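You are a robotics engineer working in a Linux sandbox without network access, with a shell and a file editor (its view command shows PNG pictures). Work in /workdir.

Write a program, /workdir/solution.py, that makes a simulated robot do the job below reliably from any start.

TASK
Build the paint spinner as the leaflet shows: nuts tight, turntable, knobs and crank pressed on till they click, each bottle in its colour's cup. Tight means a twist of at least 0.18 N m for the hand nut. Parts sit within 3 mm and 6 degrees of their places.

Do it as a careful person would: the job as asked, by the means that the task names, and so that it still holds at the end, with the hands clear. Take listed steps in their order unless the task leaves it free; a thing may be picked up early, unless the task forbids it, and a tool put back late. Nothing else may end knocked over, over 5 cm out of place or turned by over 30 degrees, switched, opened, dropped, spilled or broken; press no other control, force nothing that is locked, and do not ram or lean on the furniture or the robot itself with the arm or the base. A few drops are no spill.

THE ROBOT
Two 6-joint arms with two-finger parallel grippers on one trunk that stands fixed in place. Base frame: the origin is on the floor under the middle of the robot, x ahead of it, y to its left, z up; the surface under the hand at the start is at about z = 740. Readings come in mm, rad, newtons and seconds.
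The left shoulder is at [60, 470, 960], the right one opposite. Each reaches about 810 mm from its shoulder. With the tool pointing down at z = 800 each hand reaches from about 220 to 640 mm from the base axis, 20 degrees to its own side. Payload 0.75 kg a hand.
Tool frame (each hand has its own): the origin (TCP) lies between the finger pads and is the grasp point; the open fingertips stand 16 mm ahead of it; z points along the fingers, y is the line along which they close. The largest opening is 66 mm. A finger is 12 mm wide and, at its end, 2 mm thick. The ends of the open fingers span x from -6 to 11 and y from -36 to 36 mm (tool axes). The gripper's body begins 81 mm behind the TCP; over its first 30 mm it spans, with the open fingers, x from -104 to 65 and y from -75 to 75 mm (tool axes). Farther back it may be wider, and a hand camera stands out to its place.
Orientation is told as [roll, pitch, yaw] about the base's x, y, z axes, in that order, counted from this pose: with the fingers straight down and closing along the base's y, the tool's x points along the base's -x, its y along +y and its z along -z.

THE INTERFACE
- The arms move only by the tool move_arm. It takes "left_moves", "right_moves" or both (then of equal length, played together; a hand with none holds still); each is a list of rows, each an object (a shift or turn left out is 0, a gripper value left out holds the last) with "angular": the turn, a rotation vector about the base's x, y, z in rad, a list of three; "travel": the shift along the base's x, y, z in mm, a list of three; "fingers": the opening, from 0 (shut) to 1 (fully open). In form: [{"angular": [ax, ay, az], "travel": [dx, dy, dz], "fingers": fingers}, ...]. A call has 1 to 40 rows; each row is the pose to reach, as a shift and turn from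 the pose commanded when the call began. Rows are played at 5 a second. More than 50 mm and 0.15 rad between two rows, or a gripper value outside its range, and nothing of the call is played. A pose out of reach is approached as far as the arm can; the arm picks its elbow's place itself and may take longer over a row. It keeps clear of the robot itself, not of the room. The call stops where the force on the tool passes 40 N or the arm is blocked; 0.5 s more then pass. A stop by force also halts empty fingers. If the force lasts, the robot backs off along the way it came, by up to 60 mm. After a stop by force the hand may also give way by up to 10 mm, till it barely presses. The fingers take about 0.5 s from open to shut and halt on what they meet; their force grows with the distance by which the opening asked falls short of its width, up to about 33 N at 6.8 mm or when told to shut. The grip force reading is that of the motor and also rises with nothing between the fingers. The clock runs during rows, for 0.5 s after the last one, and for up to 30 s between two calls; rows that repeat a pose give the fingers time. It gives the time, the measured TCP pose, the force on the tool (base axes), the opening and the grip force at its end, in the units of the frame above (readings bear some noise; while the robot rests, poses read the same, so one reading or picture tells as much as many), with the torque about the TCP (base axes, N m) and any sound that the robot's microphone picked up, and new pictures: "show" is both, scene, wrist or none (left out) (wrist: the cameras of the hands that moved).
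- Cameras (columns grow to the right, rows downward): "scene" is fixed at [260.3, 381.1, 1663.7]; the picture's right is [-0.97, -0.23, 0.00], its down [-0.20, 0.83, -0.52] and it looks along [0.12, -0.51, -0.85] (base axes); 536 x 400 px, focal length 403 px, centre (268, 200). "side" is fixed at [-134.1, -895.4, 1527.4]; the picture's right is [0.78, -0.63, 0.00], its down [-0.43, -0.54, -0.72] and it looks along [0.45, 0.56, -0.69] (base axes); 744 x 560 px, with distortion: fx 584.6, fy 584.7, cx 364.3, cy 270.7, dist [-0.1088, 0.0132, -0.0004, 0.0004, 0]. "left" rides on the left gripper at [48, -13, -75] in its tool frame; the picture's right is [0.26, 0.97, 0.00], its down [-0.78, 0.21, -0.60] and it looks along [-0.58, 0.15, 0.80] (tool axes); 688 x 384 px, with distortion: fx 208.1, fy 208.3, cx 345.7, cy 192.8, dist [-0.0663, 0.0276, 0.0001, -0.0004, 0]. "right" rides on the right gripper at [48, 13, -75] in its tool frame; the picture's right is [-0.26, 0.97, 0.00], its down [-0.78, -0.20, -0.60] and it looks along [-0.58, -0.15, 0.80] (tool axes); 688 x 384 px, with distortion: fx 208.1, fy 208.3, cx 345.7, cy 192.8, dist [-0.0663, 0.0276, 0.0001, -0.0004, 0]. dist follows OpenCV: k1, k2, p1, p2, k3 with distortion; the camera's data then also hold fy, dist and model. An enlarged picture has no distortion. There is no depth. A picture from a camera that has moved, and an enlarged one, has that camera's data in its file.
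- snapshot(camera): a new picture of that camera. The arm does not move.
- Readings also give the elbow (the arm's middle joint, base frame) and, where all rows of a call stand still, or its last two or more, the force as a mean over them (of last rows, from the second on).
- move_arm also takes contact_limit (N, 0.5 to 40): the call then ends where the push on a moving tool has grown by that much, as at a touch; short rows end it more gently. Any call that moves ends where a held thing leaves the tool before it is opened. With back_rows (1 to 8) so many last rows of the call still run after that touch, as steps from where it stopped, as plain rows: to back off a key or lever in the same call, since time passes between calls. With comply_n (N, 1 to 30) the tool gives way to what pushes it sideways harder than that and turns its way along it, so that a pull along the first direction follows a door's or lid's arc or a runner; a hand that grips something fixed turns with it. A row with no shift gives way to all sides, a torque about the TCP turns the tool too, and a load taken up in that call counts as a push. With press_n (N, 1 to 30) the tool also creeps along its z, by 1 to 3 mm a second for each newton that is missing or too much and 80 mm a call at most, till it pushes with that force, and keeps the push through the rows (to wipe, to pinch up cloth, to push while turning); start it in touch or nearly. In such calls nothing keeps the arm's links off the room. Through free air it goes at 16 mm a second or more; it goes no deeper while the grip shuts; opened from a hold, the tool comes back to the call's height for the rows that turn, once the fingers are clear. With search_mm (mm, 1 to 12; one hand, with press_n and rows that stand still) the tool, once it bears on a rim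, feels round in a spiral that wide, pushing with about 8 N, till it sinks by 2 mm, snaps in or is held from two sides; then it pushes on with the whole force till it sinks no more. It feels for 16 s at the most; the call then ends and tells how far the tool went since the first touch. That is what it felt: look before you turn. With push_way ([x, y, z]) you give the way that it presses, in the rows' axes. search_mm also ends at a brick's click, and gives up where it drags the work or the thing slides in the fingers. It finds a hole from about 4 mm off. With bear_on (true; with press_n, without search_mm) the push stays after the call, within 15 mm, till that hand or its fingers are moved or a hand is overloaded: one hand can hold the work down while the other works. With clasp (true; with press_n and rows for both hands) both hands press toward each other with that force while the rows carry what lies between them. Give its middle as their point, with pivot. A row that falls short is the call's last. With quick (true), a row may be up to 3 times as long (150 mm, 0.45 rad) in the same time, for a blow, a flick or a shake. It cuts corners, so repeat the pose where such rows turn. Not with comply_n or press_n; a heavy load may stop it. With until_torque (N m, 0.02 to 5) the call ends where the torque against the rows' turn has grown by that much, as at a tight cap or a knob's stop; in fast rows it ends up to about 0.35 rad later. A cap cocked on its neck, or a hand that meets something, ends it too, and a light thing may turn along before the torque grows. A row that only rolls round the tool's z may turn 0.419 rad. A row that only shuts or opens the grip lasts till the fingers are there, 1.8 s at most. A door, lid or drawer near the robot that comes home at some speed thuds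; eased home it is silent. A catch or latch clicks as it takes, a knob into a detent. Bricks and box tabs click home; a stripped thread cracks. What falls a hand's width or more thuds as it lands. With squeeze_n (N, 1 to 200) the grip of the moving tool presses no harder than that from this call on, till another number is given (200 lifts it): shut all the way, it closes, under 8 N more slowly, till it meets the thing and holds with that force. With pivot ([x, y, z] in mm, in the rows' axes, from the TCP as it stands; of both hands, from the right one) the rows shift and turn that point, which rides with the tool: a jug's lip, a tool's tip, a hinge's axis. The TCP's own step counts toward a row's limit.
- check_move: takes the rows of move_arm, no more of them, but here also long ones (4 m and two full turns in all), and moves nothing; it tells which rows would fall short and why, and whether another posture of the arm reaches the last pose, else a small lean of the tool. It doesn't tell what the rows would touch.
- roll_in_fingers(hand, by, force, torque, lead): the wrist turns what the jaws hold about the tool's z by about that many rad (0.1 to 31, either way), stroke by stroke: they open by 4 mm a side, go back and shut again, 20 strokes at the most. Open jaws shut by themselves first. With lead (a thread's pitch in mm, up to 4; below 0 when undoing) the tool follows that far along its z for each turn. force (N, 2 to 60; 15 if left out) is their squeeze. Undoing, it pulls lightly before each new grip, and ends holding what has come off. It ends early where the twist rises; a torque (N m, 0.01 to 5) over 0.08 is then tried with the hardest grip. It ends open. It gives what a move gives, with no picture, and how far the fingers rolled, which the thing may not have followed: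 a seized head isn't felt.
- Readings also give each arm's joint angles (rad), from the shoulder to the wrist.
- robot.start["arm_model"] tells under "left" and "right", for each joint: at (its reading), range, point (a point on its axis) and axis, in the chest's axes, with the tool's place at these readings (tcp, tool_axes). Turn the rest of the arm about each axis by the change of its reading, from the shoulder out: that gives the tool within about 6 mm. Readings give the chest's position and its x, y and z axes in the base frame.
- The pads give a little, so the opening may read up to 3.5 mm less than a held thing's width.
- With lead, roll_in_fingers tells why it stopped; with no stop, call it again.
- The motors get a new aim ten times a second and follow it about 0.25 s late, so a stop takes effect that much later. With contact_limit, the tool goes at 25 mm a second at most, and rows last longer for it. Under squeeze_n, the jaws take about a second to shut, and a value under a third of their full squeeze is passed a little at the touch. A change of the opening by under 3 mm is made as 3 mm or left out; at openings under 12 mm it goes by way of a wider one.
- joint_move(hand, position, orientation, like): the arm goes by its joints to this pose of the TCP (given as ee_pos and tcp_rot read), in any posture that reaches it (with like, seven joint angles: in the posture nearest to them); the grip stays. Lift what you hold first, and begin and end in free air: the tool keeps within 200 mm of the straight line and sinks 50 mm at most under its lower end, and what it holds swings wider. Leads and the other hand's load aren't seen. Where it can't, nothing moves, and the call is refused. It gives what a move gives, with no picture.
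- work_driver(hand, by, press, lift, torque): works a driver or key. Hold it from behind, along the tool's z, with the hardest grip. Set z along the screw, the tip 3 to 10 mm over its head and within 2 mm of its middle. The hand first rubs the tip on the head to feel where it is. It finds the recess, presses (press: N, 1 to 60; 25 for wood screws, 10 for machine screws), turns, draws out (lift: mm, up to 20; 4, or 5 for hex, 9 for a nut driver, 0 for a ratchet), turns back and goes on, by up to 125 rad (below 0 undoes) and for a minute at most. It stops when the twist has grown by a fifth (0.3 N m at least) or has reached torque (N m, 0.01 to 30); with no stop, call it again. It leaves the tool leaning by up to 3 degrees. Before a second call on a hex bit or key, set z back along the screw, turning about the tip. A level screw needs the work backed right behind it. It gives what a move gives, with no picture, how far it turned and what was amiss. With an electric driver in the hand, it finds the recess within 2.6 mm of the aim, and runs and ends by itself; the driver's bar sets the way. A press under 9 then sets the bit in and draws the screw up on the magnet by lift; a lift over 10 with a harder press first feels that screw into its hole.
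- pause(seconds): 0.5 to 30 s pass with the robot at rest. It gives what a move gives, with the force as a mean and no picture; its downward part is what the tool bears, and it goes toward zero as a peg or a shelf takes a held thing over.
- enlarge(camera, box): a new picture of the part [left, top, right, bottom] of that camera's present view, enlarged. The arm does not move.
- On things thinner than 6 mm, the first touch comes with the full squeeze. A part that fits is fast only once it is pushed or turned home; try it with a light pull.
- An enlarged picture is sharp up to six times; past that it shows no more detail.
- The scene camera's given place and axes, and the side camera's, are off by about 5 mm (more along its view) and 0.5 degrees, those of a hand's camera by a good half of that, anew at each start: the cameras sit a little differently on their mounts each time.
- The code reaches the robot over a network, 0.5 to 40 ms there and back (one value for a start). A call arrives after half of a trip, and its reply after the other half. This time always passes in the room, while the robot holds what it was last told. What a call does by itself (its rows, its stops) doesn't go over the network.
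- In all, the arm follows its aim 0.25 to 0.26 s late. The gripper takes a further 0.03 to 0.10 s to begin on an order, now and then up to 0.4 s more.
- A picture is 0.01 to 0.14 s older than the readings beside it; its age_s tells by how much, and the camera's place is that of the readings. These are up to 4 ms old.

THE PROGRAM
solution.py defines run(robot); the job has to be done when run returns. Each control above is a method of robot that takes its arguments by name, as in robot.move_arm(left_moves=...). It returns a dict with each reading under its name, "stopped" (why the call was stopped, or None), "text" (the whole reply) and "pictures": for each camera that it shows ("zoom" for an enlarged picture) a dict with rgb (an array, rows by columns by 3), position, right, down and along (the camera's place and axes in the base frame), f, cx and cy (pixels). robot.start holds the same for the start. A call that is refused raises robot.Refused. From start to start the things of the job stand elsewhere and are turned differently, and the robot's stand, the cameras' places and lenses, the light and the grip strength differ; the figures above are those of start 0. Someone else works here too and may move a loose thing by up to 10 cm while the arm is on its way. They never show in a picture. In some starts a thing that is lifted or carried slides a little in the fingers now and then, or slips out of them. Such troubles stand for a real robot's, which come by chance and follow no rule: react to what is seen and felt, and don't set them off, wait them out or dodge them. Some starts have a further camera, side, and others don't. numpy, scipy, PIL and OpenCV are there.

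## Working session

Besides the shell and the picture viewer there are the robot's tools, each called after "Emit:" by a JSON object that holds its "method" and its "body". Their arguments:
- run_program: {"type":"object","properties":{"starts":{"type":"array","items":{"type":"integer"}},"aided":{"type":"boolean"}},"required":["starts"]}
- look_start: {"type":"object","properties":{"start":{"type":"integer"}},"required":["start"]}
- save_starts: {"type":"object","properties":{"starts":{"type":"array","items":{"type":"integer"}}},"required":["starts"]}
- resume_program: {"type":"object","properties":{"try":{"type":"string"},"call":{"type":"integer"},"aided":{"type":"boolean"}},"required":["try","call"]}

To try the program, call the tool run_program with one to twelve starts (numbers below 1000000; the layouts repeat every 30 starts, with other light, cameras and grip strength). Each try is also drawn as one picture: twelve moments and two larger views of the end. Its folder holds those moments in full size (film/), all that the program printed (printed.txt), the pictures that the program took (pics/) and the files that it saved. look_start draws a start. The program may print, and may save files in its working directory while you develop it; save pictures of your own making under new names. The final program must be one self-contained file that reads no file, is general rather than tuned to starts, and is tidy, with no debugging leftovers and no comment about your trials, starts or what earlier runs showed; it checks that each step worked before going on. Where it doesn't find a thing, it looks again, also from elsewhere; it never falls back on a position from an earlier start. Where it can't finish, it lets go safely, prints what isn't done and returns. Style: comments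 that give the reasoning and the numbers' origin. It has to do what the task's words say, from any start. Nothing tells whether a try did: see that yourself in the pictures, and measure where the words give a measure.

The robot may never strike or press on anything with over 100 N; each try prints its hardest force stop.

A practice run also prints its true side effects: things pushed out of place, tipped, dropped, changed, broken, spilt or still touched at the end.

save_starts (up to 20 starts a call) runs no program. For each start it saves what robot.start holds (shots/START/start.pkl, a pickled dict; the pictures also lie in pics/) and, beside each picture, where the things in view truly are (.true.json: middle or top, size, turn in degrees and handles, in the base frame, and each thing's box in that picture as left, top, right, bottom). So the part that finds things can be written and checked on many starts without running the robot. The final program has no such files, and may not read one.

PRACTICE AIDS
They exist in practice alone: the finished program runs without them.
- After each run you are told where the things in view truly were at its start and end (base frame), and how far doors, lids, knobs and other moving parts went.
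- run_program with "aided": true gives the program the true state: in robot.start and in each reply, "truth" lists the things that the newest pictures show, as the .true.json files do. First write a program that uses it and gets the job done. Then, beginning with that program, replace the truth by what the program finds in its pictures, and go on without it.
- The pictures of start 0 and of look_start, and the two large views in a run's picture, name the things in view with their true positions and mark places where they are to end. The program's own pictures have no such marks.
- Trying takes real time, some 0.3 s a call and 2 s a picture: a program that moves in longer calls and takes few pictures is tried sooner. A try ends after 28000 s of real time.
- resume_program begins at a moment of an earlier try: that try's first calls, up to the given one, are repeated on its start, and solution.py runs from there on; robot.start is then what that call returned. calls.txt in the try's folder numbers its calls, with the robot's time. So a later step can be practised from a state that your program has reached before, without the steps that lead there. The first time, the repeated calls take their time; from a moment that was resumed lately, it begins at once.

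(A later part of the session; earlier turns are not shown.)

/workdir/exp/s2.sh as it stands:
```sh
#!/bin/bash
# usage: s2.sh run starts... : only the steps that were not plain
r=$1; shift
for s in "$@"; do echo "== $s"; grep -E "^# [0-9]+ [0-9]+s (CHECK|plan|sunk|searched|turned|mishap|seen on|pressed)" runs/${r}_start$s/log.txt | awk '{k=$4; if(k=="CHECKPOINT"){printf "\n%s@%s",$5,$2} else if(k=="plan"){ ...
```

Emit:
{"method": "run_program", "body": {"starts": [31,34,35,38,40,42,43,45,46,47,49,52]}}

```text
start 31: the program ran to its end; ended at 1954 s after 1222 calls; force stops 0; side effects: none; picture: runs/017_start31/film.png
truly, at the start (base frame, mm): spinner base middle [432.0, -273.0, 771.0], turned 161.0 degrees; crank gear middle [497.0, -532.0, 776.0], turned -100.0 degrees; double gear middle [379.0, -512.0, 762.0], turned -100.0 degrees; spindle gear middle [481.0, -78.0, 778.0], turned -92.0 degrees; spacer middle [394.0, -43.0, 763.0], turned -95.0 degrees; spacer middle [312.0, -406.0, 757.0], turned 7.0 degrees; gear bridge middle [370.0, -681.0, 762.0], turned -10.0 degrees; splash guard middle [564.0, 96.0, 768.0], turned -95.0 degrees; paper dish middle [344.0, 114.0, 753.0], turned 0.0 degrees; squeeze bottle middle [513.0, -613.0, 783.0], turned -54.0 degrees; squeeze bottle middle [622.0, -580.0, 778.0], turned -118.0 degrees; squeeze bottle middle [345.0, -582.0, 783.0], turned 85.0 degrees; hand nut middle [357.0, -16.0, 753.0], turned -9.0 degrees; hand nut middle [283.0, -509.0, 753.0], turned 98.0 degrees; crank middle [270.0, -570.0, 756.0], turned -10.0 degrees; crank grip middle [253.0, -613.0, 754.0], turned -136.0 degrees
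truly, at the end (base frame, mm): spinner base middle [432.0, -273.0, 771.0], turned 161.0 degrees; crank gear middle [358.0, -258.0, 779.0], turned -51.0 degrees; double gear middle [415.0, -277.0, 765.0], turned -99.0 degrees; spindle gear middle [472.0, -297.0, 781.0], turned -108.0 degrees; spacer middle [299.0, -238.0, 766.0], turned -157.0 degrees; spacer middle [559.0, -327.0, 766.0], turned 112.0 degrees; gear bridge middle [429.0, -282.0, 789.0], turned 161.0 degrees; splash guard middle [472.0, -297.0, 811.0], turned -128.0 degrees; paper dish middle [471.0, -297.0, 814.0], turned -4.0 degrees; squeeze bottle middle [408.0, -198.0, 787.0], turned -86.0 degrees; squeeze bottle middle [368.0, -185.0, 787.0], turned -111.0 degrees; squeeze bottle middle [328.0, -170.0, 787.0], turned 90.0 degrees; hand nut middle [299.0, -238.0, 796.0], turned -51.0 degrees; hand nut middle [559.0, -327.0, 796.0], turned -122.0 degrees; crank middle [346.0, -254.0, 810.0], turned 164.0 degrees; crank grip middle [331.0, -250.0, 822.0], turned 133.0 degrees
parts 17 t 152.4

start 34: the program ran to its end; ended at 1934 s after 1162 calls; force stops 0; side effects: none; picture: runs/017_start34/film.png
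truly, at the start (base frame, mm): spinner base middle [467.0, -191.0, 771.0], turned -91.0 degrees; crank gear middle [543.0, -437.0, 776.0], turned -91.0 degrees; double gear middle [423.0, -436.0, 762.0], turned -91.0 degrees; spindle gear middle [430.0, 29.0, 778.0], turned -91.0 degrees; spacer middle [292.0, 26.0, 763.0], turned 41.0 degrees; spacer middle [341.0, -317.0, 757.0], turned -174.0 degrees; gear bridge middle [441.0, -604.0, 762.0], turned -1.0 degrees; splash guard middle [546.0, 205.0, 768.0], turned 173.0 degrees; paper dish middle [367.0, 190.0, 753.0], turned -91.0 degrees; squeeze bottle middle [751.0, -515.0, 778.0], turned 87.0 degrees; squeeze bottle middle [629.0, -459.0, 778.0], turned -160.0 degrees; squeeze bottle middle [400.0, -531.0, 783.0], turned 21.0 degrees; hand nut middle [480.0, 41.0, 753.0], turned -131.0 degrees; hand nut middle [284.0, -437.0, 753.0], turned 75.0 degrees; crank middle [323.0, -549.0, 756.0], turned 163.0 degrees; crank grip middle [322.0, -655.0, 748.0], turned 26.0 degrees
truly, at the end (base frame, mm): spinner base middle [465.0, -192.0, 771.0], turned -90.0 degrees; crank gear middle [475.0, -267.0, 779.0], turned -82.0 degrees; double gear middle [475.0, -207.0, 765.0], turned -118.0 degrees; spindle gear middle [475.0, -146.0, 781.0], turned -113.0 degrees; spacer middle [476.0, -54.0, 766.0], turned 3.0 degrees; spacer middle [475.0, -329.0, 766.0], turned -118.0 degrees; gear bridge middle [475.0, -191.0, 789.0], turned -90.0 degrees; splash guard middle [474.0, -146.0, 811.0], turned 92.0 degrees; paper dish middle [476.0, -147.0, 814.0], turned -29.0 degrees; squeeze bottle middle [402.0, -240.0, 787.0], turned 150.0 degrees; squeeze bottle middle [402.0, -281.0, 787.0], turned -43.0 degrees; squeeze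 bottle middle [402.0, -323.0, 787.0], turned 112.0 degrees; hand nut middle [475.0, -55.0, 796.0], turned -131.0 degrees; hand nut middle [474.0, -329.0, 796.0], turned 73.0 degrees; crank middle [475.0, -280.0, 810.0], turned -91.0 degrees; crank grip middle [474.0, -295.0, 822.0], turned -60.0 degrees
parts 17 t 150.4

start 35: the program ran to its end; ended at 1821 s after 1129 calls; force stops 0; side effects: none; picture: runs/017_start35/film.png
truly, at the start (base frame, mm): spinner base middle [466.0, -285.0, 771.0], turned -94.0 degrees; crank gear middle [545.0, -546.0, 776.0], turned -95.0 degrees; double gear middle [425.0, -536.0, 762.0], turned -95.0 degrees; spindle gear middle [426.0, -92.0, 778.0], turned -3.0 degrees; spacer middle [490.0, -78.0, 763.0], turned 45.0 degrees; spacer middle [352.0, -494.0, 763.0], turned 159.0 degrees; gear bridge middle [432.0, -705.0, 762.0], turned -5.0 degrees; splash guard middle [593.0, 74.0, 768.0], turned -67.0 degrees; paper dish middle [412.0, 156.0, 753.0], turned -101.0 degrees; squeeze bottle middle [653.0, -636.0, 778.0], turned -53.0 degrees; squeeze bottle middle [579.0, -657.0, 783.0], turned 153.0 degrees; squeeze bottle middle [421.0, -648.0, 783.0], turned -76.0 degrees; hand nut middle [305.0, -37.0, 753.0], turned 60.0 degrees; hand nut middle [282.0, -514.0, 753.0], turned -104.0 degrees; crank middle [295.0, -627.0, 756.0], turned -173.0 degrees; crank grip middle [406.0, -607.0, 754.0], turned -8.0 degrees
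truly, at the end (base frame, mm): spinner base middle [466.0, -285.0, 771.0], turned -94.0 degrees; crank gear middle [470.0, -360.0, 779.0], turned -78.0 degrees; double gear middle [475.0, -300.0, 765.0], turned -76.0 degrees; spindle gear middle [479.0, -241.0, 781.0], turned -36.0 degrees; spacer middle [486.0, -149.0, 766.0], turned 37.0 degrees; spacer middle [465.0, -423.0, 766.0], turned 173.0 degrees; gear bridge middle [475.0, -286.0, 789.0], turned -94.0 degrees; splash guard middle [479.0, -242.0, 811.0], turned -76.0 degrees; paper dish middle [479.0, -240.0, 814.0], turned -82.0 degrees; squeeze bottle middle [400.0, -327.0, 787.0], turned 34.0 degrees; squeeze bottle middle [395.0, -370.0, 787.0], turned -105.0 degrees; squeeze bottle middle [392.0, -411.0, 787.0], turned 24.0 degrees; hand nut middle [486.0, -149.0, 796.0], turned 9.0 degrees; hand nut middle [465.0, -422.0, 796.0], turned -140.0 degrees; crank middle [468.0, -373.0, 810.0], turned -97.0 degrees; crank grip middle [466.0, -388.0, 822.0], turned -40.0 degrees
parts 17 t 153.1

start 38: the program ran to its end; ended at 2166 s after 1249 calls; force stops 0; side effects: none; picture: runs/017_start38/film.png
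truly, at the start (base frame, mm): spinner base middle [485.0, -322.0, 771.0], turned -4.0 degrees; crank gear middle [550.0, -511.0, 770.0], turned 174.0 degrees; double gear middle [412.0, -611.0, 762.0], turned -100.0 degrees; spindle gear middle [487.0, -151.0, 779.0], turned 134.0 degrees; spacer middle [414.0, -174.0, 763.0], turned 82.0 degrees; spacer middle [495.0, -581.0, 763.0], turned 42.0 degrees; gear bridge middle [403.0, -780.0, 762.0], turned -10.0 degrees; splash guard middle [627.0, -31.0, 768.0], turned -101.0 degrees; paper dish middle [486.0, 89.0, 752.0], turned 45.0 degrees; squeeze bottle middle [626.0, -557.0, 778.0], turned -110.0 degrees; squeeze bottle middle [687.0, -774.0, 778.0], turned -169.0 degrees; squeeze bottle middle [399.0, -835.0, 778.0], turned -88.0 degrees; hand nut middle [428.0, -107.0, 753.0], turned -10.0 degrees; hand nut middle [292.0, -691.0, 753.0], turned -121.0 degrees; crank middle [268.0, -586.0, 756.0], turned 79.0 degrees; crank grip middle [321.0, -649.0, 754.0], turned 167.0 degrees
truly, at the end (base frame, mm): spinner base middle [490.0, -318.0, 771.0], turned -1.0 degrees; crank gear middle [565.0, -310.0, 779.0], turned 162.0 degrees; double gear middle [505.0, -309.0, 765.0], turned -94.0 degrees; spindle gear middle [446.0, -307.0, 781.0], turned 93.0 degrees; spacer middle [354.0, -304.0, 766.0], turned 40.0 degrees; spacer middle [628.0, -312.0, 766.0], turned -152.0 degrees; gear bridge middle [491.0, -309.0, 789.0], turned -1.0 degrees; splash guard middle [446.0, -308.0, 811.0], turned 114.0 degrees; paper dish middle [446.0, -307.0, 814.0], turned 116.0 degrees; squeeze bottle middle [537.0, -383.0, 787.0], turned -98.0 degrees; squeeze bottle middle [579.0, -384.0, 787.0], turned -110.0 degrees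; squeeze bottle middle [622.0, -385.0, 787.0], turned 122.0 degrees; hand nut middle [354.0, -305.0, 796.0], turned -78.0 degrees; hand nut middle [628.0, -312.0, 796.0], turned 46.0 degrees; crank middle [578.0, -310.0, 810.0], turned 0.0 degrees; crank grip middle [593.0, -310.0, 822.0], turned -86.0 degrees
parts 17 t 154.4

start 40: the program ran to its end; ended at 2218 s after 1338 calls; force stops 0; side effects: none; picture: runs/017_start40/film.png
truly, at the start (base frame, mm): spinner base middle [499.0, -170.0, 771.0], turned 162.0 degrees; crank gear middle [584.0, -399.0, 776.0], turned -89.0 degrees; double gear middle [464.0, -400.0, 762.0], turned -89.0 degrees; spindle gear middle [354.0, 35.0, 778.0], turned -11.0 degrees; spacer middle [459.0, 23.0, 763.0], turned -159.0 degrees; spacer middle [382.0, -433.0, 763.0], turned 164.0 degrees; gear bridge middle [517.0, -570.0, 762.0], turned 1.0 degrees; splash guard middle [622.0, 222.0, 768.0], turned -69.0 degrees; paper dish middle [333.0, 267.0, 753.0], turned 53.0 degrees; squeeze bottle middle [706.0, -437.0, 778.0], turned -85.0 degrees; squeeze bottle middle [795.0, -435.0, 778.0], turned -7.0 degrees; squeeze bottle middle [516.0, -500.0, 783.0], turned 77.0 degrees; hand nut middle [479.0, 225.0, 753.0], turned -118.0 degrees; hand nut middle [333.0, -381.0, 753.0], turned 178.0 degrees; crank middle [367.0, -477.0, 756.0], turned 1.0 degrees; crank grip middle [325.0, -557.0, 754.0], turned 180.0 degrees
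truly, at the end (base frame, mm): spinner base middle [499.0, -170.0, 771.0], turned 161.0 degrees; crank gear middle [424.0, -156.0, 779.0], turned -57.0 degrees; double gear middle [481.0, -175.0, 765.0], turned -84.0 degrees; spindle gear middle [538.0, -194.0, 781.0], turned -35.0 degrees; spacer middle [625.0, -223.0, 766.0], turned -180.0 degrees; spacer middle [365.0, -136.0, 766.0], turned -149.0 degrees; gear bridge middle [495.0, -180.0, 789.0], turned 161.0 degrees; splash guard middle [623.0, 221.0, 768.0], turned -69.0 degrees; paper dish middle [538.0, -194.0, 814.0], turned 89.0 degrees; squeeze bottle middle [474.0, -95.0, 787.0], turned -101.0 degrees; squeeze bottle middle [434.0, -81.0, 787.0], turned -56.0 degrees; squeeze bottle middle [394.0, -68.0, 787.0], turned 101.0 degrees; hand nut middle [366.0, -136.0, 796.0], turned 124.0 degrees; hand nut middle [625.0, -224.0, 796.0], turned 82.0 degrees; crank middle [413.0, -151.0, 810.0], turned 158.0 degrees; crank grip middle [398.0, -146.0, 822.0], turned 144.0 degrees
parts 17 t 151.7
guard Failure('the guard: is out of reach')

start 42: the program ran to its end; ended at 1718 s after 1085 calls; force stops 0; side effects: none; picture: runs/017_start42/film.png
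truly, at the start (base frame, mm): spinner base middle [462.0, -276.0, 771.0], turned -99.0 degrees; crank gear middle [507.0, -538.0, 776.0], turned -97.0 degrees; double gear middle [387.0, -523.0, 762.0], turned -97.0 degrees; spindle gear middle [474.0, -51.0, 779.0], turned -8.0 degrees; spacer middle [354.0, -47.0, 763.0], turned 96.0 degrees; spacer middle [339.0, -351.0, 757.0], turned 150.0 degrees; gear bridge middle [387.0, -692.0, 762.0], turned -7.0 degrees; splash guard middle [574.0, 78.0, 768.0], turned -99.0 degrees; paper dish middle [389.0, 202.0, 752.0], turned -177.0 degrees; squeeze bottle middle [503.0, -630.0, 783.0], turned -30.0 degrees; squeeze bottle middle [607.0, -565.0, 778.0], turned 1.0 degrees; squeeze bottle middle [405.0, -623.0, 783.0], turned -97.0 degrees; hand nut middle [402.0, 0.0, 753.0], turned -166.0 degrees; hand nut middle [277.0, -520.0, 753.0], turned 83.0 degrees; crank middle [299.0, -603.0, 756.0], turned -154.0 degrees; crank grip middle [369.0, -616.0, 754.0], turned 88.0 degrees
truly, at the end (base frame, mm): spinner base middle [461.0, -277.0, 771.0], turned -99.0 degrees; crank gear middle [459.0, -353.0, 779.0], turned -59.0 degrees; double gear middle [469.0, -293.0, 765.0], turned -77.0 degrees; spindle gear middle [478.0, -234.0, 781.0], turned -22.0 degrees; spacer middle [493.0, -143.0, 766.0], turned 125.0 degrees; spacer middle [449.0, -413.0, 766.0], turned 128.0 degrees; gear bridge middle [471.0, -278.0, 789.0], turned -99.0 degrees; splash guard middle [478.0, -233.0, 811.0], turned 137.0 degrees; paper dish middle [479.0, -234.0, 814.0], turned -115.0 degrees; squeeze bottle middle [392.0, -314.0, 787.0], turned 35.0 degrees; squeeze bottle middle [385.0, -355.0, 787.0], turned 96.0 degrees; squeeze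 bottle middle [379.0, -397.0, 787.0], turned -2.0 degrees; hand nut middle [493.0, -143.0, 796.0], turned 152.0 degrees; hand nut middle [450.0, -414.0, 796.0], turned 78.0 degrees; crank middle [457.0, -365.0, 810.0], turned -99.0 degrees; crank grip middle [455.0, -380.0, 822.0], turned -26.0 degrees
parts 17 t 155.2

start 43: the program ran to its end; ended at 2031 s after 1240 calls; force stops 0; side effects: none; picture: runs/017_start43/film.png
truly, at the start (base frame, mm): spinner base middle [486.0, -80.0, 771.0], turned -78.0 degrees; crank gear middle [613.0, -307.0, 776.0], turned -81.0 degrees; double gear middle [494.0, -326.0, 762.0], turned -81.0 degrees; spindle gear middle [446.0, 121.0, 778.0], turned -7.0 degrees; spacer middle [303.0, 79.0, 763.0], turned 13.0 degrees; spacer middle [423.0, -346.0, 763.0], turned 79.0 degrees; gear bridge middle [541.0, -489.0, 762.0], turned 9.0 degrees; splash guard middle [559.0, 317.0, 768.0], turned 43.0 degrees; paper dish middle [280.0, 336.0, 753.0], turned 58.0 degrees; squeeze bottle middle [724.0, -375.0, 752.0], turned -80.0 degrees; squeeze bottle middle [770.0, -440.0, 778.0], turned -145.0 degrees; squeeze bottle middle [539.0, -417.0, 783.0], turned -81.0 degrees; hand nut middle [413.0, 354.0, 753.0], turned -76.0 degrees; hand nut middle [378.0, -368.0, 753.0], turned 2.0 degrees; crank middle [381.0, -414.0, 756.0], turned 21.0 degrees; crank grip middle [476.0, -439.0, 754.0], turned 167.0 degrees
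truly, at the end (base frame, mm): spinner base middle [486.0, -81.0, 771.0], turned -78.0 degrees; crank gear middle [511.0, -152.0, 779.0], turned 21.0 degrees; double gear middle [499.0, -93.0, 765.0], turned -86.0 degrees; spindle gear middle [487.0, -35.0, 781.0], turned 17.0 degrees; spacer middle [469.0, 56.0, 766.0], turned -13.0 degrees; spacer middle [524.0, -212.0, 766.0], turned 152.0 degrees; gear bridge middle [496.0, -78.0, 789.0], turned -79.0 degrees; splash guard middle [488.0, -35.0, 811.0], turned 85.0 degrees; paper dish middle [487.0, -34.0, 814.0], turned -117.0 degrees; squeeze bottle middle [435.0, -140.0, 787.0], turned -56.0 degrees; squeeze bottle middle [443.0, -181.0, 787.0], turned -32.0 degrees; squeeze bottle middle [452.0, -222.0, 787.0], turned 5.0 degrees; hand nut middle [469.0, 56.0, 796.0], turned -67.0 degrees; hand nut middle [524.0, -213.0, 796.0], turned -43.0 degrees; crank middle [514.0, -165.0, 810.0], turned -78.0 degrees; crank grip middle [517.0, -179.0, 822.0], turned -69.0 degrees
parts 17 t 247.8

start 45: the program ran to its end; ended at 1914 s after 1204 calls; force stops 0; side effects: none; picture: runs/017_start45/film.png
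truly, at the start (base frame, mm): spinner base middle [458.0, -334.0, 771.0], turned -173.0 degrees; crank gear middle [529.0, -610.0, 776.0], turned -93.0 degrees; double gear middle [410.0, -603.0, 762.0], turned -93.0 degrees; spindle gear middle [468.0, -143.0, 778.0], turned -112.0 degrees; spacer middle [302.0, -139.0, 763.0], turned -109.0 degrees; spacer middle [388.0, -477.0, 757.0], turned 161.0 degrees; gear bridge middle [420.0, -772.0, 762.0], turned -3.0 degrees; splash guard middle [543.0, 2.0, 768.0], turned -93.0 degrees; paper dish middle [371.0, 108.0, 752.0], turned -97.0 degrees; squeeze bottle middle [629.0, -687.0, 778.0], turned -56.0 degrees; squeeze bottle middle [491.0, -688.0, 783.0], turned -88.0 degrees; squeeze bottle middle [435.0, -718.0, 783.0], turned 121.0 degrees; hand nut middle [307.0, 1.0, 753.0], turned 78.0 degrees; hand nut middle [277.0, -605.0, 753.0], turned -145.0 degrees; crank middle [281.0, -665.0, 756.0], turned -2.0 degrees; crank grip middle [374.0, -696.0, 760.0], turned 87.0 degrees
truly, at the end (base frame, mm): spinner base middle [458.0, -334.0, 771.0], turned -173.0 degrees; crank gear middle [384.0, -353.0, 779.0], turned -43.0 degrees; double gear middle [445.0, -346.0, 765.0], turned -65.0 degrees; spindle gear middle [503.0, -339.0, 781.0], turned -136.0 degrees; spacer middle [323.0, -360.0, 766.0], turned 152.0 degrees; spacer middle [595.0, -328.0, 766.0], turned -77.0 degrees; gear bridge middle [458.0, -344.0, 789.0], turned -173.0 degrees; splash guard middle [504.0, -339.0, 811.0], turned -172.0 degrees; paper dish middle [503.0, -339.0, 814.0], turned -105.0 degrees; squeeze bottle middle [403.0, -277.0, 787.0], turned -78.0 degrees; squeeze bottle middle [362.0, -282.0, 787.0], turned -71.0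 degrees; squeeze bottle middle [320.0, -287.0, 787.0], turned 129.0 degrees; hand nut middle [323.0, -360.0, 796.0], turned 37.0 degrees; hand nut middle [595.0, -328.0, 796.0], turned -18.0 degrees; crank middle [371.0, -355.0, 810.0], turned -172.0 degrees; crank grip middle [356.0, -357.0, 822.0], turned 142.0 degrees
parts 17 t 153.0

start 46: the program ran to its end; ended at 2166 s after 1369 calls; force stops 0; side effects: none; picture: runs/017_start46/film.png
truly, at the start (base frame, mm): spinner base middle [488.0, -324.0, 771.0], turned -92.0 degrees; crank gear middle [558.0, -573.0, 776.0], turned -92.0 degrees; double gear middle [438.0, -568.0, 762.0], turned -92.0 degrees; spindle gear middle [339.0, -129.0, 778.0], turned -167.0 degrees; spacer middle [397.0, -106.0, 763.0], turned -92.0 degrees; spacer middle [354.0, -575.0, 763.0], turned 151.0 degrees; gear bridge middle [451.0, -736.0, 762.0], turned -2.0 degrees; splash guard middle [584.0, 38.0, 768.0], turned 13.0 degrees; paper dish middle [386.0, 111.0, 753.0], turned 43.0 degrees; squeeze bottle middle [709.0, -689.0, 778.0], turned -152.0 degrees; squeeze bottle middle [699.0, -620.0, 778.0], turned -140.0 degrees; squeeze bottle middle [304.0, -571.0, 783.0], turned 159.0 degrees; hand nut middle [302.0, -3.0, 750.0], turned -78.0 degrees; hand nut middle [398.0, -667.0, 753.0], turned -176.0 degrees; crank middle [287.0, -649.0, 756.0], turned 116.0 degrees; crank grip middle [449.0, -812.0, 748.0], turned -37.0 degrees
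truly, at the end (base frame, mm): spinner base middle [488.0, -325.0, 771.0], turned -92.0 degrees; crank gear middle [495.0, -400.0, 779.0], turned -53.0 degrees; double gear middle [497.0, -340.0, 765.0], turned -66.0 degrees; spindle gear middle [500.0, -280.0, 781.0], turned -104.0 degrees; spacer middle [504.0, -188.0, 766.0], turned -138.0 degrees; spacer middle [492.0, -462.0, 766.0], turned -105.0 degrees; gear bridge middle [498.0, -324.0, 789.0], turned -92.0 degrees; splash guard middle [500.0, -280.0, 811.0], turned 107.0 degrees; paper dish middle [500.0, -280.0, 814.0], turned 145.0 degrees; squeeze bottle middle [424.0, -369.0, 787.0], turned -76.0 degrees; squeeze bottle middle [421.0, -411.0, 787.0], turned -67.0 degrees; squeeze bottle middle [420.0, -454.0, 787.0], turned 125.0 degrees; hand nut middle [504.0, -188.0, 796.0], turned 177.0 degrees; hand nut middle [492.0, -462.0, 796.0], turned -154.0 degrees; crank middle [497.0, -413.0, 810.0], turned -79.0 degrees; crank grip middle [500.0, -428.0, 822.0], turned 77.0 degrees
parts 17 t 155.6

start 47: the program ran to its end; ended at 2355 s after 1550 calls; force stops 0; side effects: none; picture: runs/017_start47/film.png
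truly, at the start (base frame, mm): spinner base middle [412.0, -336.0, 771.0], turned -3.0 degrees; crank gear middle [467.0, -561.0, 776.0], turned -99.0 degrees; double gear middle [349.0, -541.0, 762.0], turned -99.0 degrees; spindle gear middle [289.0, -94.0, 778.0], turned -104.0 degrees; spacer middle [364.0, -78.0, 763.0], turned -99.0 degrees; spacer middle [282.0, -482.0, 763.0], turned 174.0 degrees; gear bridge middle [342.0, -711.0, 762.0], turned -9.0 degrees; splash guard middle [619.0, 65.0, 768.0], turned 72.0 degrees; paper dish middle [385.0, 86.0, 753.0], turned -99.0 degrees; squeeze bottle middle [565.0, -648.0, 778.0], turned 105.0 degrees; squeeze bottle middle [484.0, -681.0, 783.0], turned 30.0 degrees; squeeze bottle middle [378.0, -625.0, 783.0], turned -80.0 degrees; hand nut middle [276.0, 16.0, 748.0], turned 147.0 degrees; hand nut middle [239.0, -534.0, 753.0], turned 81.0 degrees; crank middle [295.0, -631.0, 756.0], turned 66.0 degrees; crank grip middle [375.0, -771.0, 748.0], turned 56.0 degrees
truly, at the end (base frame, mm): spinner base middle [411.0, -337.0, 771.0], turned -3.0 degrees; crank gear middle [487.0, -331.0, 779.0], turned -22.0 degrees; double gear middle [427.0, -327.0, 765.0], turned -59.0 degrees; spindle gear middle [367.0, -325.0, 781.0], turned -118.0 degrees; spacer middle [549.0, -334.0, 766.0], turned 30.0 degrees; spacer middle [275.0, -319.0, 766.0], turned 175.0 degrees; gear bridge middle [411.0, -327.0, 789.0], turned -3.0 degrees; splash guard middle [367.0, -324.0, 811.0], turned 59.0 degrees; paper dish middle [367.0, -324.0, 814.0], turned 2.0 degrees; squeeze bottle middle [457.0, -402.0, 787.0], turned 114.0 degrees; squeeze bottle middle [498.0, -404.0, 787.0], turned 40.0 degrees; squeeze bottle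 middle [540.0, -407.0, 787.0], turned 95.0 degrees; hand nut middle [549.0, -334.0, 796.0], turned -96.0 degrees; hand nut middle [275.0, -319.0, 796.0], turned 86.0 degrees; crank middle [499.0, -332.0, 810.0], turned -6.0 degrees; crank grip middle [514.0, -334.0, 822.0], turned 82.0 degrees
parts 17 t 249.0

start 49: the program ran to its end; ended at 2065 s after 1281 calls; force stops 0; side effects: none; picture: runs/017_start49/film.png
truly, at the start (base frame, mm): spinner base middle [500.0, -85.0, 771.0], turned -79.0 degrees; crank gear middle [623.0, -311.0, 776.0], turned -79.0 degrees; double gear middle [505.0, -333.0, 762.0], turned -79.0 degrees; spindle gear middle [411.0, 124.0, 778.0], turned -78.0 degrees; spacer middle [317.0, 83.0, 763.0], turned 106.0 degrees; spacer middle [398.0, -228.0, 757.0], turned -174.0 degrees; gear bridge middle [556.0, -495.0, 762.0], turned 11.0 degrees; splash guard middle [524.0, 299.0, 768.0], turned -179.0 degrees; paper dish middle [258.0, 276.0, 753.0], turned -26.0 degrees; squeeze bottle middle [803.0, -416.0, 778.0], turned 86.0 degrees; squeeze bottle middle [773.0, -284.0, 778.0], turned -127.0 degrees; squeeze bottle middle [553.0, -423.0, 783.0], turned -79.0 degrees; hand nut middle [374.0, 360.0, 750.0], turned 51.0 degrees; hand nut middle [399.0, -363.0, 753.0], turned 101.0 degrees; crank middle [424.0, -425.0, 756.0], turned 11.0 degrees; crank grip middle [580.0, -569.0, 748.0], turned 66.0 degrees
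truly, at the end (base frame, mm): spinner base middle [493.0, -83.0, 771.0], turned -77.0 degrees; crank gear middle [520.0, -153.0, 779.0], turned -48.0 degrees; double gear middle [506.0, -95.0, 765.0], turned -128.0 degrees; spindle gear middle [492.0, -36.0, 781.0], turned 72.0 degrees; spacer middle [472.0, 53.0, 766.0], turned 128.0 degrees; spacer middle [534.0, -214.0, 766.0], turned 167.0 degrees; gear bridge middle [502.0, -80.0, 789.0], turned -77.0 degrees; splash guard middle [492.0, -37.0, 811.0], turned -145.0 degrees; paper dish middle [492.0, -35.0, 814.0], turned -58.0 degrees; squeeze bottle middle [443.0, -144.0, 787.0], turned 72.0 degrees; squeeze bottle middle [452.0, -185.0, 787.0], turned -37.0 degrees; squeeze bottle middle [462.0, -225.0, 787.0], turned 8.0 degrees; hand nut middle [534.0, -214.0, 796.0], turned 59.0 degrees; hand nut middle [471.0, 53.0, 796.0], turned 1.0 degrees; crank middle [525.0, -165.0, 810.0], turned -64.0 degrees; crank grip middle [532.0, -179.0, 822.0], turned 35.0 degrees
parts 17 t 151.8

start 52: the program ran to its end; ended at 1732 s after 1073 calls; force stops 0; side effects: spinner clamp is still touched; picture: runs/017_start52/film.png
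truly, at the start (base frame, mm): spinner base middle [490.0, -85.0, 771.0], turned -80.0 degrees; crank gear middle [613.0, -310.0, 776.0], turned -82.0 degrees; double gear middle [495.0, -327.0, 762.0], turned -82.0 degrees; spindle gear middle [482.0, 114.0, 778.0], turned -90.0 degrees; spacer middle [444.0, 78.0, 753.0], turned -159.0 degrees; spacer middle [400.0, -300.0, 763.0], turned -82.0 degrees; gear bridge middle [538.0, -490.0, 762.0], turned 8.0 degrees; splash guard middle [505.0, 293.0, 768.0], turned -82.0 degrees; paper dish middle [264.0, 341.0, 753.0], turned -92.0 degrees; squeeze bottle middle [755.0, -339.0, 778.0], turned 68.0 degrees; squeeze bottle middle [613.0, -414.0, 783.0], turned -96.0 degrees; squeeze bottle middle [395.0, -402.0, 783.0], turned 116.0 degrees; hand nut middle [278.0, 144.0, 753.0], turned 20.0 degrees; hand nut middle [549.0, -404.0, 753.0], turned -165.0 degrees; crank middle [456.0, -440.0, 756.0], turned -122.0 degrees; crank grip middle [578.0, -542.0, 748.0], turned -19.0 degrees
truly, at the end (base frame, mm): spinner base middle [487.0, -84.0, 771.0], turned -80.0 degrees; crank gear middle [510.0, -156.0, 779.0], turned -32.0 degrees; double gear middle [500.0, -97.0, 765.0], turned -82.0 degrees; spindle gear middle [488.0, -38.0, 781.0], turned -142.0 degrees; spacer middle [472.0, 53.0, 766.0], turned 17.0 degrees; spacer middle [522.0, -217.0, 766.0], turned -85.0 degrees; gear bridge middle [497.0, -82.0, 789.0], turned -80.0 degrees; splash guard middle [489.0, -38.0, 811.0], turned -158.0 degrees; paper dish middle [488.0, -38.0, 814.0], turned 6.0 degrees; squeeze bottle middle [755.0, -339.0, 778.0], turned 68.0 degrees; squeeze bottle middle [611.0, -414.0, 783.0], turned -95.0 degrees; squeeze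 bottle middle [394.0, -404.0, 783.0], turned 116.0 degrees; hand nut middle [472.0, 53.0, 796.0], turned 101.0 degrees; hand nut middle [522.0, -217.0, 796.0], turned -145.0 degrees; crank middle [454.0, -441.0, 756.0], turned -122.0 degrees; crank grip middle [578.0, -542.0, 748.0], turned -19.0 degrees
parts 17 t 152.8
knob Failure('the knob: sits badly in the hand')
```

```bash
cd /workdir; exp/s2.sh 017 31 34 35 38 40 42 43 45 46 47 49 52 | cut -c1-220 | head -80
```

```text
== 31
1@139 P:doubl su28 se6 tu7 tu0 SEEN0.93
== 34
1@134 P:doubl su14 SEEN0.90 SEEN0.82 su7 tu7 tu1 SEEN0.92
6@328 P:nut su6 SEEN0.77 !wasn'tbetweenthe
8@697 P:guard !sitsbadlyin* P:guard su0 SEEN0.91
9@776 P:turnt P:turnt su1 pr SEEN0.92
10@839 P:dish !sitsbadlyin SEEN0.92
14@1008 P:red !stoppedinrow P:red su-0 SEEN0.73
15@1062 P:yello !can'tbeseen P:yello su0 SEEN0.72
== 35
1@139 P:doubl su6 tu4 tu-0 SEEN0.97
8@687 P:guard P:guard su3 su1 SEEN0.97
== 38
== 40
8@897 !isoutof*
9@972 P:turnt P:turnt su2 pr SEEN0.95
== 42
3@208 P:space !isn'twhereit P:space su-0 SEEN0.73
== 43
1@193 P:doubl su29 se28 !won'tgoon su-0 SEEN0.97
11@939 P:knob !wasn'tbetweenthe P:knob su14 se8 pr SEEN0.95
== 45
8@713 P:guard su1 su3 su3 su2 !won'tgoon su1 su-0 SEEN0.92
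11@892 P:knob !wasn'tbetweenthe P:knob su14 se1 pr SEEN0.93
16@1098 P:blue !can'tbeseen su10 !can'tbeseen P:blue su-1 SEEN0.72
== 46
8@783 P:guard !lostsightof* !stoppedinrow P:guard su1 SEEN0.97
13@1031 P:grip !won'tgoon* P:grip su-2 pr SEEN0.76
== 47
8@1083 P:guard P:guard su2 su1 su1 su-0 !won'tgoon su-0 SEEN0.97
== 49
7@534 P:nut !wasn'tbetweenthe P:nut P:nut su14 se6 SEEN0.71
13@1097 P:grip su2 pr SEEN0.26 SEEN0.52
== 52
8@752 P:guard su4 su0 su-1 su3 !won'tgoon su4 su4 su0 su-0 !won'tgoon P:guard su1 SEEN0.94
11@1016 P:knob su15 se10 se5 !hastippedin !sitsbadlyin !hasnoplace !sitsbadlyin !hasnoplace !sitsbadlyin !hasnoplace !sitsbadlyin
```

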